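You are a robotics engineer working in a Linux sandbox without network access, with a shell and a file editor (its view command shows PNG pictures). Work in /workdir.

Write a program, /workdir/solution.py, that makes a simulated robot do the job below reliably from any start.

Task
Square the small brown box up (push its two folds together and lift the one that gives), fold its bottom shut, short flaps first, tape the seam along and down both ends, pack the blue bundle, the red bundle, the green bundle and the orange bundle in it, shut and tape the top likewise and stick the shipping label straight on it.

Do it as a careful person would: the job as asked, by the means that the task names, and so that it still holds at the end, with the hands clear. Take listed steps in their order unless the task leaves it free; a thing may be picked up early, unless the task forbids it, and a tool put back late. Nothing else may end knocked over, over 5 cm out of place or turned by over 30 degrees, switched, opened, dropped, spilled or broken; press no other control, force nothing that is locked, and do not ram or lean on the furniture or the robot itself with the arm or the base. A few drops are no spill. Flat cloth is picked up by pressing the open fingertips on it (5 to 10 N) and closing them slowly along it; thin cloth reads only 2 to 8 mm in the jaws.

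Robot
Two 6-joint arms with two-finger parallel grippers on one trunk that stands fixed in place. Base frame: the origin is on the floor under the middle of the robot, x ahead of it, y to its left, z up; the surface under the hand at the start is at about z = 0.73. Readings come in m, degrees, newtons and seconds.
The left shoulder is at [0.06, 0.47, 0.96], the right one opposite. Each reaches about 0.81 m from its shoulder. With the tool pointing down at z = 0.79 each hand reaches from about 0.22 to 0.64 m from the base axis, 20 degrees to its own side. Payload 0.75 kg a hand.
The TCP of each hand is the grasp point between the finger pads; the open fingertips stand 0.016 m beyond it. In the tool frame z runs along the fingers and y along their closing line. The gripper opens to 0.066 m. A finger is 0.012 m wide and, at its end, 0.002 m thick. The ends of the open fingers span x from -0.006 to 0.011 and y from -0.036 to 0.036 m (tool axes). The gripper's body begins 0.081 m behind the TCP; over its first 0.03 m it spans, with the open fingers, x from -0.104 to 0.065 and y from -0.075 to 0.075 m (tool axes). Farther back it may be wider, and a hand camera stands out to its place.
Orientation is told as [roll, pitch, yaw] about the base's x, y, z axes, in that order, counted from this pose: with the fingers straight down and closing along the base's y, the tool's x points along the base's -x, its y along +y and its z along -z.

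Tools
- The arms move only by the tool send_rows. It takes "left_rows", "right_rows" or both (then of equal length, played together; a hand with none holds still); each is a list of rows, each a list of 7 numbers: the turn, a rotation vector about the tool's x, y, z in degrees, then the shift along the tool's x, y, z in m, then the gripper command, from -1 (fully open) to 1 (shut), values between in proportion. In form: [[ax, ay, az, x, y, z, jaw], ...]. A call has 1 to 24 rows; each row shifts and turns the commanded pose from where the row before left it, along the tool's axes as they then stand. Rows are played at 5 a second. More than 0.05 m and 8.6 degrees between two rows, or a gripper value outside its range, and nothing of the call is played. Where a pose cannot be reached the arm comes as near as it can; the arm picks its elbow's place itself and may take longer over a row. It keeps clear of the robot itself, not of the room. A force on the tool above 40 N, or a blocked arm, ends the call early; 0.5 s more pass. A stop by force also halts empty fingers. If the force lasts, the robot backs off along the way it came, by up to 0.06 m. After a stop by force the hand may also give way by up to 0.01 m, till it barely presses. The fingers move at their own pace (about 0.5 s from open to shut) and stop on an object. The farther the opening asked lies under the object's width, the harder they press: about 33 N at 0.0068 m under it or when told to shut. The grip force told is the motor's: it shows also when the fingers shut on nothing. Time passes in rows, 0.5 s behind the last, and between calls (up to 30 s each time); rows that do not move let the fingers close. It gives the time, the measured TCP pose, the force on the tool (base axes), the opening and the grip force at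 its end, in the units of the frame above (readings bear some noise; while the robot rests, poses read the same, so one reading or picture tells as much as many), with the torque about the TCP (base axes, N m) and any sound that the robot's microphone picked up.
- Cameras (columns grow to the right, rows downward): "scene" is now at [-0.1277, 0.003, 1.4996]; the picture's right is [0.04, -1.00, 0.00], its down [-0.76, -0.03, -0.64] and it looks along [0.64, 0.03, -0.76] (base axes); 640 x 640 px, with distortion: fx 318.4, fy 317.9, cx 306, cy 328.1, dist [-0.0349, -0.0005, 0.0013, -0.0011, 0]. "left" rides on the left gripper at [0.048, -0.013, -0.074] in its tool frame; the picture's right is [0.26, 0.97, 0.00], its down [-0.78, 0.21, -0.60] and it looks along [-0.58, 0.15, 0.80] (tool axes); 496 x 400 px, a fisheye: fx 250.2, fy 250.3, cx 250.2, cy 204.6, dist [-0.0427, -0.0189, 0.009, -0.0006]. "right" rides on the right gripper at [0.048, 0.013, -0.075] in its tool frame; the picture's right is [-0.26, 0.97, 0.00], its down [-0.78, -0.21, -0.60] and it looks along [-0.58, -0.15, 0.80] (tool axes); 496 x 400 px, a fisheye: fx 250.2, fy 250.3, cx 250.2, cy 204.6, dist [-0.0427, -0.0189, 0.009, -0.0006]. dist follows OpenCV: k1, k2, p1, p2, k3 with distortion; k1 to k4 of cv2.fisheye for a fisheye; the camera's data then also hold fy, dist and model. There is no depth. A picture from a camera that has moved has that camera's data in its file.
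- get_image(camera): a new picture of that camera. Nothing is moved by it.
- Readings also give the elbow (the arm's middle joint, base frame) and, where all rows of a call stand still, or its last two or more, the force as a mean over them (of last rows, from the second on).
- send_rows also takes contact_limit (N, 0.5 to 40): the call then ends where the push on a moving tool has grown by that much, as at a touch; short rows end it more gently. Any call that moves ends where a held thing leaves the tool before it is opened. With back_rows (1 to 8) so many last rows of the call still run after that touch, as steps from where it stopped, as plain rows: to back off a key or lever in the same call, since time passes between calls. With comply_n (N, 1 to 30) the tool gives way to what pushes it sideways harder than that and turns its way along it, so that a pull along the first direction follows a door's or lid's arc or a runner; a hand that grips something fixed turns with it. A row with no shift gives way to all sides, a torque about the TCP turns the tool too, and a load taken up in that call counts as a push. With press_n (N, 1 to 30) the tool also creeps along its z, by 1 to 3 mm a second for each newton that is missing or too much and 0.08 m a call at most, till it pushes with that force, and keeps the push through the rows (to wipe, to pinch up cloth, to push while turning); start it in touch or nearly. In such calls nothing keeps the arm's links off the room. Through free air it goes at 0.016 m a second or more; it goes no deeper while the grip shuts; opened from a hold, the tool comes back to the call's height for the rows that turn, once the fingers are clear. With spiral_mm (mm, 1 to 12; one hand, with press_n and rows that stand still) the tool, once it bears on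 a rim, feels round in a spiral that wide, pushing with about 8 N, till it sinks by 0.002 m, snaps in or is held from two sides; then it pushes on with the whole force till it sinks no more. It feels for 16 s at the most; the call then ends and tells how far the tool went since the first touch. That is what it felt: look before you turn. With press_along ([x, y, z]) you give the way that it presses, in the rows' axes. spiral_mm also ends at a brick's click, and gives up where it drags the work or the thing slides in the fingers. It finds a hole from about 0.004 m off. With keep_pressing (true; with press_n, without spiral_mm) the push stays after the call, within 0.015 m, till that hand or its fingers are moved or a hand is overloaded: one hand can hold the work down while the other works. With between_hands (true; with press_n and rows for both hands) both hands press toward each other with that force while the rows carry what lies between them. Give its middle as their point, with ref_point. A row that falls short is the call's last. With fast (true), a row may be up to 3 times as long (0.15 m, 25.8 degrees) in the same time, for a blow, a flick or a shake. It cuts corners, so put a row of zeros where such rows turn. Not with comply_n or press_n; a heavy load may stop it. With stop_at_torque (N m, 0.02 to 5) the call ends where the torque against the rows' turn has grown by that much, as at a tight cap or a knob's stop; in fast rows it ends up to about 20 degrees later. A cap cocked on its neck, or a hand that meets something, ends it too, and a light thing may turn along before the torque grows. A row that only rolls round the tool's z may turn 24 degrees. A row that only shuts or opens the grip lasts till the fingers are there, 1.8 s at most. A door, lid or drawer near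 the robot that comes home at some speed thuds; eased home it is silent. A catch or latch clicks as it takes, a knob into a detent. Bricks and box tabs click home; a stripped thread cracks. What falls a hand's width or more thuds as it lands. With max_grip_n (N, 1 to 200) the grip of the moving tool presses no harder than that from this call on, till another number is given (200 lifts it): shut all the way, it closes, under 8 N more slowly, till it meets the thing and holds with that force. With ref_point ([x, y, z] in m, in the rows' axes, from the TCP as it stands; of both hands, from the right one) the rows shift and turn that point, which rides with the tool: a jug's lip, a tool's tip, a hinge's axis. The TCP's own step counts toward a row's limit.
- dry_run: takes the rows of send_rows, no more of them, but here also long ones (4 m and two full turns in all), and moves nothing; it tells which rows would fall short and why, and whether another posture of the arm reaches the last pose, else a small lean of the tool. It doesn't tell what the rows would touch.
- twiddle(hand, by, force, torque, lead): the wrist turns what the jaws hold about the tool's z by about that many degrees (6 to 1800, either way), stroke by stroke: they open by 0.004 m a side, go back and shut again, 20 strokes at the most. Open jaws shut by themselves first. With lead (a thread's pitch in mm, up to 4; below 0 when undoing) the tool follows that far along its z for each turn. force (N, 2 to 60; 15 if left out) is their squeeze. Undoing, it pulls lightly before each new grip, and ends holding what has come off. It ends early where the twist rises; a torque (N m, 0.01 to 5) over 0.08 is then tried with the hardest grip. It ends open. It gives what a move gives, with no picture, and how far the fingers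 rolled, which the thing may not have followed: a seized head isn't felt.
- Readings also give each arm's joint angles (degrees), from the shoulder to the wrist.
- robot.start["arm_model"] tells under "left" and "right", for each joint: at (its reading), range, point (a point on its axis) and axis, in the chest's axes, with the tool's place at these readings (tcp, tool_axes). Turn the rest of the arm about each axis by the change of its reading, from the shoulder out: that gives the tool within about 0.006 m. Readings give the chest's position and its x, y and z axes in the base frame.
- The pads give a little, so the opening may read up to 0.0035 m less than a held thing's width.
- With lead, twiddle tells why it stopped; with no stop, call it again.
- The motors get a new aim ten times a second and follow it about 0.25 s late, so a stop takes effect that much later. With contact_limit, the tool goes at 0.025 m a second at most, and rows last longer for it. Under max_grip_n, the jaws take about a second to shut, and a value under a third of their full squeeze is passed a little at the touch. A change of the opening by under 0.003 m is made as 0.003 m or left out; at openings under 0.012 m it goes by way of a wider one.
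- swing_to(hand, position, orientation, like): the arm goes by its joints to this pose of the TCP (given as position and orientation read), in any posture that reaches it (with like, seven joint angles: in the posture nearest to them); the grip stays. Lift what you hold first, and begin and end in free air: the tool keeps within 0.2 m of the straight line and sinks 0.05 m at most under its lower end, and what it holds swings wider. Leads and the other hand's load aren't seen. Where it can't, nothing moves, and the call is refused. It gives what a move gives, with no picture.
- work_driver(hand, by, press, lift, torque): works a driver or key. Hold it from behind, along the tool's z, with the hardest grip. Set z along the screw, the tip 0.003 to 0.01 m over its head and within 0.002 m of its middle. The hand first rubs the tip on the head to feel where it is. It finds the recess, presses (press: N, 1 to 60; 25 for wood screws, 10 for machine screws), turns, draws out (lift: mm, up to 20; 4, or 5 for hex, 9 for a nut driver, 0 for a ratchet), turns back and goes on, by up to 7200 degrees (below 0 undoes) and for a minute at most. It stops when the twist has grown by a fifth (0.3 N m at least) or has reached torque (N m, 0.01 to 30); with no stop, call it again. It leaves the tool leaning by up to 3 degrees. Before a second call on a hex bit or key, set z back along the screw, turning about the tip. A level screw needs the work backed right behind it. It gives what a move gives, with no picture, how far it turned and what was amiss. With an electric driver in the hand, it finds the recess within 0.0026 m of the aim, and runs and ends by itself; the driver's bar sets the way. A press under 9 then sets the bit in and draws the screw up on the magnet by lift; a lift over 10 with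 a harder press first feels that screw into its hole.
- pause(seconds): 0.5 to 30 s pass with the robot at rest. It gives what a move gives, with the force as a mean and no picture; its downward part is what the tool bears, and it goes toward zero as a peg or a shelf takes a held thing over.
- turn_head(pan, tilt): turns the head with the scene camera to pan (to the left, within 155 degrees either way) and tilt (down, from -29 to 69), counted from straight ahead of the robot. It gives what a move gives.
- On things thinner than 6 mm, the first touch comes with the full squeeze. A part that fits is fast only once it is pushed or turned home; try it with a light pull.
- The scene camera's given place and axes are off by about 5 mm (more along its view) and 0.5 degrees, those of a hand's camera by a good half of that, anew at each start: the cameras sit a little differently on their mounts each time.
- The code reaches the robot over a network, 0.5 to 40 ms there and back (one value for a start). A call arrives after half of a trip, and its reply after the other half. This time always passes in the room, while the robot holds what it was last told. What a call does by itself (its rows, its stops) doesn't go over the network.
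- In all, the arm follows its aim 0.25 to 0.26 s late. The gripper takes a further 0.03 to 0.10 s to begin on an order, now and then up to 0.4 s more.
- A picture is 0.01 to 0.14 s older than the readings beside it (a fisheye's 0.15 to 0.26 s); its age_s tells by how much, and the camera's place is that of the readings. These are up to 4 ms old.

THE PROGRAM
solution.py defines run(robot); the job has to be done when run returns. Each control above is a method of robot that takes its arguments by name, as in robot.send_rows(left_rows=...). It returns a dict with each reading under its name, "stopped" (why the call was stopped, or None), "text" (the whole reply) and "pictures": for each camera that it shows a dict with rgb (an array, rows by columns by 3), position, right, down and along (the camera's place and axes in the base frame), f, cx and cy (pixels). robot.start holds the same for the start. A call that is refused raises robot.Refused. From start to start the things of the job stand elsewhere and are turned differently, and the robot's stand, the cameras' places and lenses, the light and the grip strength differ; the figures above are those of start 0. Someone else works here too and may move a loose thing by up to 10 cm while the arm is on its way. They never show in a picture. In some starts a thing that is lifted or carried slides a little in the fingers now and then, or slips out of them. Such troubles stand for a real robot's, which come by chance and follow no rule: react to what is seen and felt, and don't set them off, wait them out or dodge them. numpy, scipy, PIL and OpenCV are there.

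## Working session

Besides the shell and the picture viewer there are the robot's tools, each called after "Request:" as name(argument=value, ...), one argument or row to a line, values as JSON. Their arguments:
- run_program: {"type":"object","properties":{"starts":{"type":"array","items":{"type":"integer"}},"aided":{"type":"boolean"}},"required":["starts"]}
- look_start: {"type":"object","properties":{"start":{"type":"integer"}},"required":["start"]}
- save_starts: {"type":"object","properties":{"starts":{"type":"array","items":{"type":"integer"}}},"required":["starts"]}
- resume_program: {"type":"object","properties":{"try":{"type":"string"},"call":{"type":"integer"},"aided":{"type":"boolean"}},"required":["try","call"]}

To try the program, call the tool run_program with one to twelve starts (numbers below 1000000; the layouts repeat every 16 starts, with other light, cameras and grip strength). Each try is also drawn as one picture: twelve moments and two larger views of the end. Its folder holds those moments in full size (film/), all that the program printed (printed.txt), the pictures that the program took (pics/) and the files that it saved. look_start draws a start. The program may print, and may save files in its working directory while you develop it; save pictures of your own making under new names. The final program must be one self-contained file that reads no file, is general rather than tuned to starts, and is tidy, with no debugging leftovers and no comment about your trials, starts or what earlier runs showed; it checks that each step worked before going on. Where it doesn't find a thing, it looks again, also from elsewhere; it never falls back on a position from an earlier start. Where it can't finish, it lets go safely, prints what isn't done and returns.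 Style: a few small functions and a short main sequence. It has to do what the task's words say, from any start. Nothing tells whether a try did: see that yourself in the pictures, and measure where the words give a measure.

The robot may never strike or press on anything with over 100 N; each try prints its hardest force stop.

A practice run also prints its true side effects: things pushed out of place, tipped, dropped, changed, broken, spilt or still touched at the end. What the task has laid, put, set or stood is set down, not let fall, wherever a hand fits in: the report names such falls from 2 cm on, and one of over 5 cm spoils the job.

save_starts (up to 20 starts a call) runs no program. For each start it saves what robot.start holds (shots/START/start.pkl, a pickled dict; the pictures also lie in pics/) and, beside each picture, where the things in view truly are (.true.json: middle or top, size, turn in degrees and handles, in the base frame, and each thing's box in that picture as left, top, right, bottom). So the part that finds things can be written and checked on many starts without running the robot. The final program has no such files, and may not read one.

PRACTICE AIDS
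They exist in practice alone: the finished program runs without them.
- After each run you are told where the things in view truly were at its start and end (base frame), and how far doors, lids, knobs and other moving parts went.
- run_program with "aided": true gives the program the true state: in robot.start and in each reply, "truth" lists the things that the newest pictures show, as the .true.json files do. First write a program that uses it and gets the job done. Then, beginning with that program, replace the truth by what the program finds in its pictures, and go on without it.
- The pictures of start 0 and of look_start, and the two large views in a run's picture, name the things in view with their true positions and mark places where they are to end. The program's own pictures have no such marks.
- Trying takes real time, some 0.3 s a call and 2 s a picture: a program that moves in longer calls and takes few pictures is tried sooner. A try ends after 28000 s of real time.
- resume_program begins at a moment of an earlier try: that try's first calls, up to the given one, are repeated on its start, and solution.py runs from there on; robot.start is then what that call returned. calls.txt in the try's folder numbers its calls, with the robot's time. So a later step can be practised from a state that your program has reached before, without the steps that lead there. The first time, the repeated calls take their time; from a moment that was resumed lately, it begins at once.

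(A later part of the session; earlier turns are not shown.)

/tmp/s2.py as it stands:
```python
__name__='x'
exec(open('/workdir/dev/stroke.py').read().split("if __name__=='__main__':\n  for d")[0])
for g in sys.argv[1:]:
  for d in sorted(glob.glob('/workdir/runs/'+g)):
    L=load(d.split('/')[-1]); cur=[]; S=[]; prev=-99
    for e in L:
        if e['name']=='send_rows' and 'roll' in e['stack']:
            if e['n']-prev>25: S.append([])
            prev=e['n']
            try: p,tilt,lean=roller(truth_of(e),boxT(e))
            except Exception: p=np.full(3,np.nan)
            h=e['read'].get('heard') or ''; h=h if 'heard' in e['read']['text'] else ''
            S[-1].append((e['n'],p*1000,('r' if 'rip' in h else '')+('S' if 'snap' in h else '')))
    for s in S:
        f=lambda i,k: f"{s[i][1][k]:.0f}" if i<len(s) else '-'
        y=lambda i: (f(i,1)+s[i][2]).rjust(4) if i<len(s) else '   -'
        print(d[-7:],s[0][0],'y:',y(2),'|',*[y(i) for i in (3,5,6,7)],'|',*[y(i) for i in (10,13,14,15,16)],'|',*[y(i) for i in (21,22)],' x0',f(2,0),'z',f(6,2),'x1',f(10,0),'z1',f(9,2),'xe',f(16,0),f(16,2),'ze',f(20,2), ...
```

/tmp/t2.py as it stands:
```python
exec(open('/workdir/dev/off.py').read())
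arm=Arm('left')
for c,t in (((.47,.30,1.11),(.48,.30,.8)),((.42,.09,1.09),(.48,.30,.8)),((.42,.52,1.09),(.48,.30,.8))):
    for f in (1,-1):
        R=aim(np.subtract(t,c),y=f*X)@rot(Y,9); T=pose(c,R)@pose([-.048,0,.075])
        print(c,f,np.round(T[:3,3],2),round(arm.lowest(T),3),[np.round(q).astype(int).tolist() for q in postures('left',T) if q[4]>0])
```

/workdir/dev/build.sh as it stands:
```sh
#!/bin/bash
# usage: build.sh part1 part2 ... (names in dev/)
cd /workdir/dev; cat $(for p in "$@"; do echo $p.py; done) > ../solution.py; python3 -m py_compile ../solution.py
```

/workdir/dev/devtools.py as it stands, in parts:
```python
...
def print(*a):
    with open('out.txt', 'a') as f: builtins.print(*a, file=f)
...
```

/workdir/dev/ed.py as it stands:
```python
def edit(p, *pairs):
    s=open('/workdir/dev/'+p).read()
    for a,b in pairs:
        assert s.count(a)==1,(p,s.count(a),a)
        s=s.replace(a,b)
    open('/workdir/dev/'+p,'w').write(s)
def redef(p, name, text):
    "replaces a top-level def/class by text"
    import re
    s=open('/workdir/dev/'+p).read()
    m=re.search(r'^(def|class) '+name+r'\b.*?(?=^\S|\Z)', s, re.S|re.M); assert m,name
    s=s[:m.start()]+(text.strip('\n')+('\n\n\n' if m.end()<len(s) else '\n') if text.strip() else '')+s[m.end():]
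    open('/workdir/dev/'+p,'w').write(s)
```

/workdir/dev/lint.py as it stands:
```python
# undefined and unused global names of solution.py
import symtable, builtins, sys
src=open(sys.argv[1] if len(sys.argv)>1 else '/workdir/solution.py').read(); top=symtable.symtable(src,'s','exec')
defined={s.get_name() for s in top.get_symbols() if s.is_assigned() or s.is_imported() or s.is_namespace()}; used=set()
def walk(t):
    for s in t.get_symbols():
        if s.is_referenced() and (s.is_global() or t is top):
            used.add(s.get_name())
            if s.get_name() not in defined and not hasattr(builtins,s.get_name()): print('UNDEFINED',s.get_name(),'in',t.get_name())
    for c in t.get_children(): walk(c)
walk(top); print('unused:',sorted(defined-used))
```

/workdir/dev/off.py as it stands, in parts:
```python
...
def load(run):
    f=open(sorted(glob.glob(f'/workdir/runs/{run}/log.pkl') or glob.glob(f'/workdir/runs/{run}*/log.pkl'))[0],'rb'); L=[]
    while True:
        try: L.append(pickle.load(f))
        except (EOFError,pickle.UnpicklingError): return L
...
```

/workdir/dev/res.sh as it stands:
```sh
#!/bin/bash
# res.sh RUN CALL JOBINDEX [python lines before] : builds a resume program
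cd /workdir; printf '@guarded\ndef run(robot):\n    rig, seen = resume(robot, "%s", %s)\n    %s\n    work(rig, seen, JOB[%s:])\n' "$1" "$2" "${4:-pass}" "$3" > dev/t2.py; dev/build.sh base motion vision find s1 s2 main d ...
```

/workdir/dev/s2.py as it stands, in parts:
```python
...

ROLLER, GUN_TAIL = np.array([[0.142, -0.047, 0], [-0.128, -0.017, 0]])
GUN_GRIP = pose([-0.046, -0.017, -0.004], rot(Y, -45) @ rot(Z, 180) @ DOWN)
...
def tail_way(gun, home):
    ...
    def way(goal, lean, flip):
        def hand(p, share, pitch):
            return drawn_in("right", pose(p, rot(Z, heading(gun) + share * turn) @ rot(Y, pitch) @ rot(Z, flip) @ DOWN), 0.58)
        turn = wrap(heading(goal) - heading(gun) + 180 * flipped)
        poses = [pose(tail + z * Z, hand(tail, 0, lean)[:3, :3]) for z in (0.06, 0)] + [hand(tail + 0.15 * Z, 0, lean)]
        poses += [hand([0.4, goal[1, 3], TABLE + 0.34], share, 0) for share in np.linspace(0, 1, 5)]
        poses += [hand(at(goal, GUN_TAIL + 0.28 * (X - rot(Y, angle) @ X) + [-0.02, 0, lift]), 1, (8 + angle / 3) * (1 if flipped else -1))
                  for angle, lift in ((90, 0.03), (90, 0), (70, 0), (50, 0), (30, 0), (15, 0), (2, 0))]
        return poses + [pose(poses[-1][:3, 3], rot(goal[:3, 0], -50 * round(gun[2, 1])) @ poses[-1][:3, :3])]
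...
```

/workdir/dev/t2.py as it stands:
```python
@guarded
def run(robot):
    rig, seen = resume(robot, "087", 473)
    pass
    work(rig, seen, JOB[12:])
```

View /workdir/runs/088_start70/film.png

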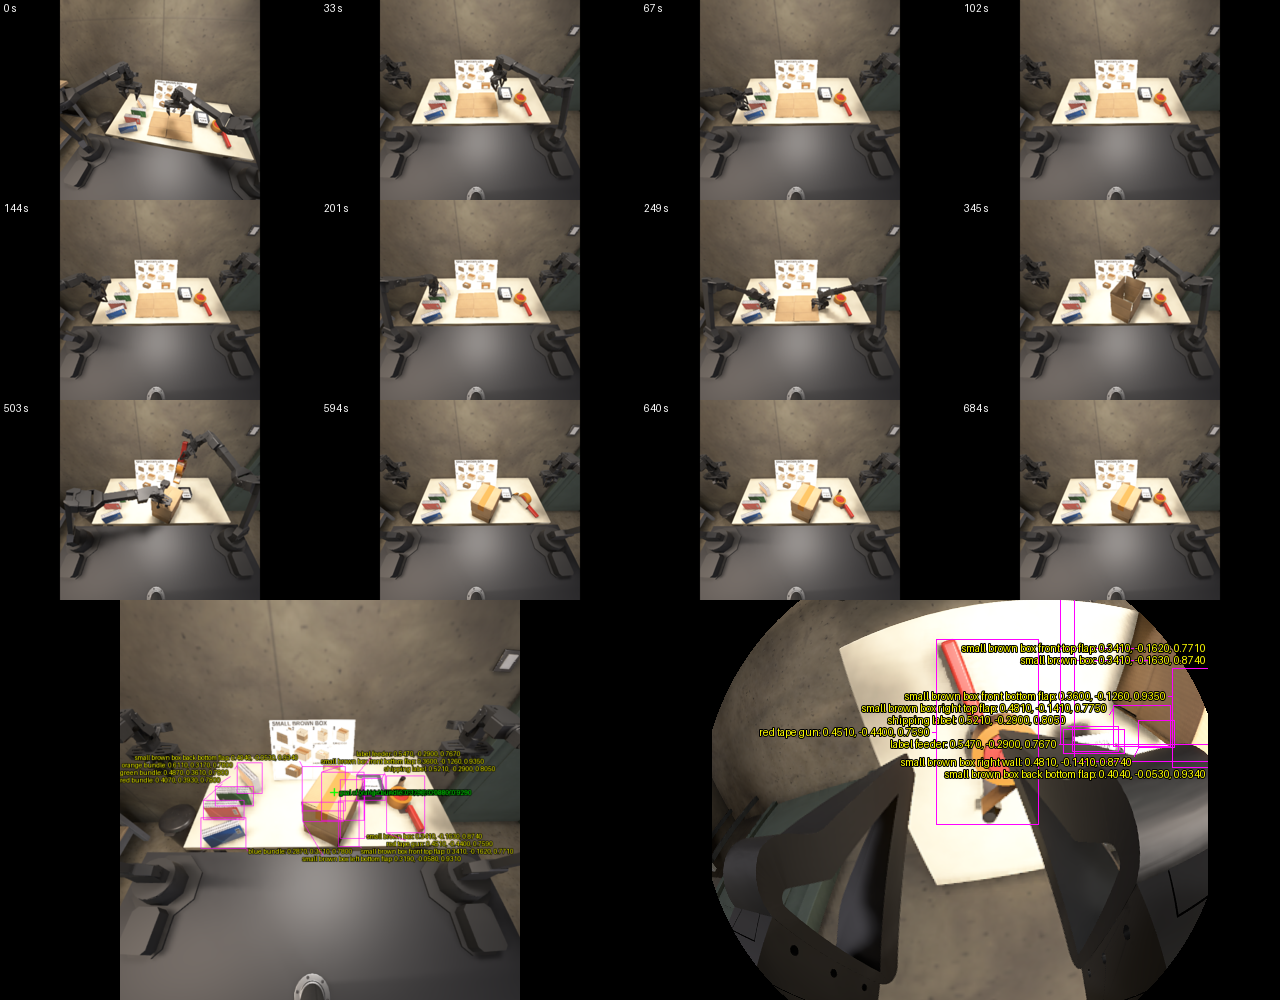

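```bash
cd /workdir; python3 - <<'EOF'
exec(open('dev/off.py').read())
L=load('071_start10')
for e in L:
    if 780<=e['n']<=800: print(e['n'],e['name'],'/'.join(e['stack'][:4]),np.round(e['read']['right_position'],2),np.round(e['read']['left_position'],2))
e=L[789]; s=pickle.loads(e['seen']); print(s.keys(), s['gun'][:3,3], e['arm']['right'].keys())
EOF
```

```text
780 send_rows shut_top/push_flaps/move/_played [ 0.43 -0.13  0.89] [0.38 0.   0.89]
781 send_rows shut_top/push_flaps/move/_played [ 0.43 -0.13  0.88] [0.38 0.   0.88]
782 send_rows shut_top/push_flaps/move/_played [ 0.43 -0.13  0.87] [0.38 0.   0.87]
783 pause shut_top/let_flaps_set [ 0.43 -0.13  0.87] [0.38 0.   0.87]
784 send_rows shut_top/let_flaps_set/rise/move [ 0.42 -0.13  0.95] [0.38 0.01 0.95]
785 send_rows shut_top/let_flaps_set/locate/park [ 0.42 -0.13  0.95] [0.38 0.   1.  ]
786 swing_to shut_top/let_flaps_set/locate/park [ 0.42 -0.13  0.95] [0.36 0.47 1.05]
787 send_rows shut_top/let_flaps_set/locate/park [ 0.42 -0.13  1.  ] [0.36 0.47 1.05]
788 swing_to shut_top/let_flaps_set/locate/park [ 0.36 -0.47  1.05] [0.36 0.47 1.05]
789 pause shut_top/let_flaps_set/locate/seek [ 0.36 -0.47  1.05] [0.36 0.47 1.05]
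790 get_image shut_top/let_flaps_set/locate/seek [ 0.36 -0.47  1.05] [0.36 0.47 1.05]
791 send_rows tape_seam/take_gun/grip [ 0.36 -0.47  1.05] [0.36 0.47 1.05]
792 send_rows tape_seam/take_gun/grip [ 0.36 -0.47  1.05] [0.36 0.47 1.05]
793 swing_to tape_seam/take_gun/enter/travel [ 0.52 -0.6   0.98] [0.36 0.47 1.05]
794 send_rows tape_seam/take_gun/enter/move [ 0.52 -0.61  0.83] [0.36 0.47 1.05]
795 pause tape_seam/take_gun/look [ 0.52 -0.61  0.83] [0.36 0.47 1.05]
796 get_image tape_seam/take_gun/look [ 0.52 -0.61  0.83] [0.36 0.47 1.05]
797 get_image tape_seam/take_gun/look [ 0.52 -0.61  0.83] [0.36 0.47 1.05]
798 pause tape_seam/take_gun/seek/look [ 0.52 -0.61  0.83] [0.36 0.47 1.05]
799 get_image tape_seam/take_gun/seek/look [ 0.52 -0.61  0.83] [0.36 0.47 1.05]
800 send_rows tape_seam/take_gun/seek/survey [ 0.52 -0.6   0.98] [0.36 0.47 1.05]
dict_keys(['box', 'table', 'bundles', 'label', 'gun']) [ 0.5677 -0.5829  0.759 ] dict_keys(['name', 'jaw', 'told_jaw', 'way', 'offset', 'held', 'clear', 'q', 'goal', 'told', 'lead', 'load', 'trim'])
```

```bash
cd /workdir; dev/res.sh 071 790 12 "seen.gun_out=True"
```

```text
(no output)
```

Request:
resume_program(
  try="071_start10",
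  call=790,
  aided=true,
)

```text
start 10: the program ran to its end; ended at 1112 s after 122 calls; force stops 1, the hardest at 40 N; side effects: none; picture: runs/089_start10/film.png
truly, at the start (base frame, m): blue bundle middle [0.375, 0.277, 0.78], turned -120.0 degrees; small brown box inside top [0.4, -0.02, 0.816], turned -89.0 degrees; red bundle middle [0.466, 0.21, 0.78], turned -91.0 degrees; green bundle middle [0.533, 0.315, 0.78], turned -88.0 degrees; orange bundle middle [0.688, 0.216, 0.78], turned 59.0 degrees; shipping label middle [0.546, -0.38, 0.805], turned -83.0 degrees; small brown box back bottom flap middle [0.355, -0.185, 0.741], turned to 0.0 degrees (shut 90.0, open 0.0); small brown box front bottom flap middle [0.352, -0.021, 0.732], turned to 0.0 degrees (shut 90.0, open 0.0); small brown box left bottom flap middle [0.356, 0.007, 0.739], turned to 0.0 degrees (shut 90.0, open 0.0); small brown box back wall middle [0.457, -0.184, 0.741], turned to 178.0 degrees (shut 90.0, open 0.0); small brown box left wall middle [0.454, 0.009, 0.739], turned to 2.0 degrees (shut 90.0, open 0.0); small brown box back top flap middle [0.56, -0.182, 0.741], turned to 0.0 degrees (shut 90.0, open 0.0); small brown box front top flap middle [0.557, -0.018, 0.732], turned to 0.0 degrees (shut 90.0, open 0.0); small brown box left top flap middle [0.553, 0.01, 0.739], turned to 0.0 degrees (shut 90.0, open 0.0); label feeder middle [0.571, -0.377, 0.767], turned -83.0 degrees
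truly, at the end (base frame, m): small brown box middle [0.466, -0.003, 0.792], turned -38.0 degrees; blue bundle middle [0.48, -0.13, 0.787], turned -129.0 degrees; small brown box inside top [0.414, -0.069, 0.738], turned -38.0 degrees; red bundle middle [0.453, -0.103, 0.787], turned -128.0 degrees; green bundle middle [0.351, -0.023, 0.787], turned -127.0 degrees; orange bundle middle [0.398, -0.059, 0.786], turned 52.0 degrees; shipping label middle [0.546, -0.38, 0.805], turned -83.0 degrees; label feeder middle [0.571, -0.377, 0.767], turned -83.0 degrees; red tape gun middle [0.579, -0.588, 0.759], turned -4.0 degrees; small brown box back top flap middle [0.382, -0.109, 0.879], turned to 52.2 degrees (shut 90.0, open 0.0); small brown box back wall middle [0.362, -0.135, 0.792], turned to 89.6 degrees (shut 90.0, open 0.0); small brown box right top flap middle [0.469, -0.112, 0.851], turned to 87.7 degrees (shut 90.0, open 0.0); small brown box right wall middle [0.502, -0.138, 0.792], turned to 90.4 degrees (shut 90.0, open 0.0)
truly, parts that move: small brown box back bottom flap turns from 90 (shut) to 0 (open) degrees: 0 at the start, 0 to 90.4 on the way, 90 at the end; small brown box front bottom flap turns from 90 (shut) to 0 (open) degrees: 0 at the start, 0 to 90.4 on the way, 90 at the end; small brown box left bottom flap turns from 90 (shut) to 0 (open) degrees: 0 at the start, -1 to 149.4 on the way, 89.7 at the end; small brown box back wall turns from 90 (shut) to 0 (open) degrees: 178 at the start, 45 to 178 on the way, 89.6 at the end; small brown box left wall turns from 90 (shut) to 0 (open) degrees: 2 at the start, 2 to 135 on the way, 90.4 at the end; small brown box back top flap turns from 90 (shut) to 0 (open) degrees: 0 at the start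, -1.5 to 90.3 on the way, 52.2 at the end; small brown box front top flap turns from 90 (shut) to 0 (open) degrees: 0 at the start, 0 to 90.3 on the way, 51.8 at the end; small brown box left top flap turns from 90 (shut) to 0 (open) degrees: 0 at the start, -1.9 to 100.6 on the way, 87.7 at the end
```

```bash
cd /workdir; cat runs/089_start10/out.txt; python3 - <<'EOF'
exec(open('dev/off.py').read())
L=load('089_start10'); last=None
for e in L:
    if e['n']>790:
        t=[t for t in e['read'].get('truth',[]) if 'gun' in t['name']]
        if t:
            k=(t[0]['centre'],t[0]['yaw'],t[0]['tilt'])
            if k!=last: print(e['n'],'/'.join(e['stack'][1:4]),*k,e['read']['right_opening'],np.round(e['read']['right_position'],3))
            last=k
EOF
```

```text
RESUMED 790
   seek tape gun 0.45
   STOP 823 return_gun/take_gun/right_gun stopped in row 11 (right hand): the held thing left the tool; the commanded pose
Trouble in return_gun: stopped in row 11 (right hand): the held thing left the tool; the commanded pose is now the measured one 823
   locate 833 [(0.55, 89, [2, -4, 0, -3])]
   seek tape gun 0.44
   seek tape gun 0.79
   hover gun 0.78
   seek tape gun 0.79
All done.
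791 take_gun/grip [0.517, -0.661, 0.759] 175.0 180 0.0661 [ 0.36 -0.47  1.05]
821 take_gun/right_gun/grip [0.516, -0.661, 0.759] 174.0 180 0.0216 [ 0.642 -0.693  0.759]
823 take_gun/right_gun/move [0.528, -0.694, 0.757] 169.0 176 0.0 [ 0.63  -0.688  0.915]
826 release/move/_played [0.527, -0.696, 0.757] 169.0 175 0.014 [ 0.621 -0.687  0.948]
827 park/travel/move [0.528, -0.696, 0.757] 169.0 175 0.014 [ 0.622 -0.688  0.978]
828 park/travel/swing [0.527, -0.697, 0.757] 169.0 174 0.014 [ 0.522 -0.554  1.045]
829 park/travel/swing [0.528, -0.697, 0.757] 169.0 176 0.014 [ 0.361 -0.47   1.051]
830 park/travel/swing [0.528, -0.697, 0.757] 168.0 176 0.014 [ 0.36 -0.47  1.05]
834 take_gun/grip [0.528, -0.698, 0.757] 168.0 175 0.0658 [ 0.361 -0.47   1.05 ]
835 take_gun/grip [0.528, -0.698, 0.757] 168.0 176 0.0658 [ 0.361 -0.47   1.05 ]
836 take_gun/park/travel [0.528, -0.697, 0.757] 168.0 176 0.0658 [ 0.361 -0.47   1.051]
837 take_gun/seek/look [0.528, -0.699, 0.757] 168.0 175 0.0658 [ 0.361 -0.47   1.051]
852 take_gun/seek/survey [0.528, -0.7, 0.757] 167.0 176 0.0658 [ 0.362 -0.47   1.051]
864 take_gun/right_gun/grip [0.529, -0.698, 0.757] 170.0 176 0.0218 [ 0.657 -0.742  0.766]
866 take_gun/right_gun/move [0.431, -0.605, 0.88] 171.0 114 0.0216 [ 0.48  -0.63   1.019]
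867 take_gun/right_gun/move [0.705, -0.589, 0.926] -5.0 78 0.0216 [ 0.664 -0.606  1.073]
868 take_gun/right_gun/move [0.727, -0.59, 0.928] -4.0 76 0.0216 [ 0.68  -0.606  1.073]
869 take_gun/right_gun [0.728, -0.589, 0.928] -4.0 76 0.0216 [ 0.681 -0.606  1.073]
870 take_gun/right_gun/move [0.568, -0.589, 0.802] -4.0 18 0.0218 [ 0.434 -0.597  0.85 ]
871 take_gun/right_gun/move [0.554, -0.587, 0.762] -5.0 2 0.0218 [ 0.416 -0.595  0.77 ]
872 take_gun/right_gun/release [0.554, -0.589, 0.759] -4.0 0 0.0358 [ 0.416 -0.595  0.77 ]
893 take_gun/grip [0.554, -0.59, 0.759] -4.0 0 0.0218 [ 0.495 -0.609  0.756]
895 take_gun/move/_played [0.552, -0.593, 0.841] -6.0 3 0.0216 [ 0.493 -0.61   0.84 ]
896 put_back/enter/travel [0.554, -0.591, 1.005] -6.0 4 0.0216 [ 0.498 -0.607  1.007]
897 put_back/enter/travel [0.566, -0.545, 1.03] 4.0 11 0.0216 [ 0.514 -0.572  1.017]
898 put_back/enter/travel [0.567, -0.583, 1.063] -4.0 24 0.0216 [ 0.515 -0.604  1.037]
899 put_back/enter/move [0.564, -0.584, 0.983] -4.0 25 0.0216 [ 0.512 -0.606  0.956]
900 put_back/move/_played [0.569, -0.586, 0.83] -4.0 5 0.0216 [ 0.51  -0.605  0.83 ]
901 put_back/settle/_played [0.571, -0.585, 0.831] -4.0 5 0.0216 [ 0.512 -0.604  0.831]
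902 put_back/settle/_played [0.574, -0.584, 0.835] -4.0 4 0.0216 [ 0.516 -0.604  0.835]
903 put_back/settle/_played [0.576, -0.585, 0.838] -4.0 3 0.0216 [ 0.518 -0.605  0.837]
904 put_back/move/_played [0.58, -0.586, 0.763] -4.0 2 0.0216 [ 0.52  -0.606  0.761]
905 put_back/release/grip [0.579, -0.588, 0.759] -4.0 0 0.0358 [ 0.519 -0.606  0.76 ]
```

```bash
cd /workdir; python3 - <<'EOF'
exec(open('dev/ed.py').read())
edit('s2.py',('[-0.128, -0.017, 0]','[-0.12, -0.017, 0]'),('GUN_TAIL + 0.28 *','GUN_TAIL + 0.272 *'))
EOF
dev/build.sh base motion vision find s1 s2 main devtools t3; python3 dev/lint.py; cat dev/sum.sh
```

```text
unused: ['resume', 'run', 'time']
#!/bin/bash
# sum.sh RUN : the notable lines of each start
cd /workdir; for d in runs/$1_start*; do echo "== ${d#runs/} $(grep -E 'laid' $d/out.txt | sed 's/rip, rip/rip/g; s/\(rip\)\+/r/g; s/ *laid//; s/snap/S/g' | tr -d "' \n") $(grep -E 'All done|Not done' $d/out.txt | cut -c1-60)"; grep -E "Trouble|EXC|NOTE|thud|inspect" $d/out.txt | sed 's/the commanded pose is now the measured one//; s/(the readings are from after the stop)//' | cut -c1-${2:-140} | head -${3:-6}; done
```

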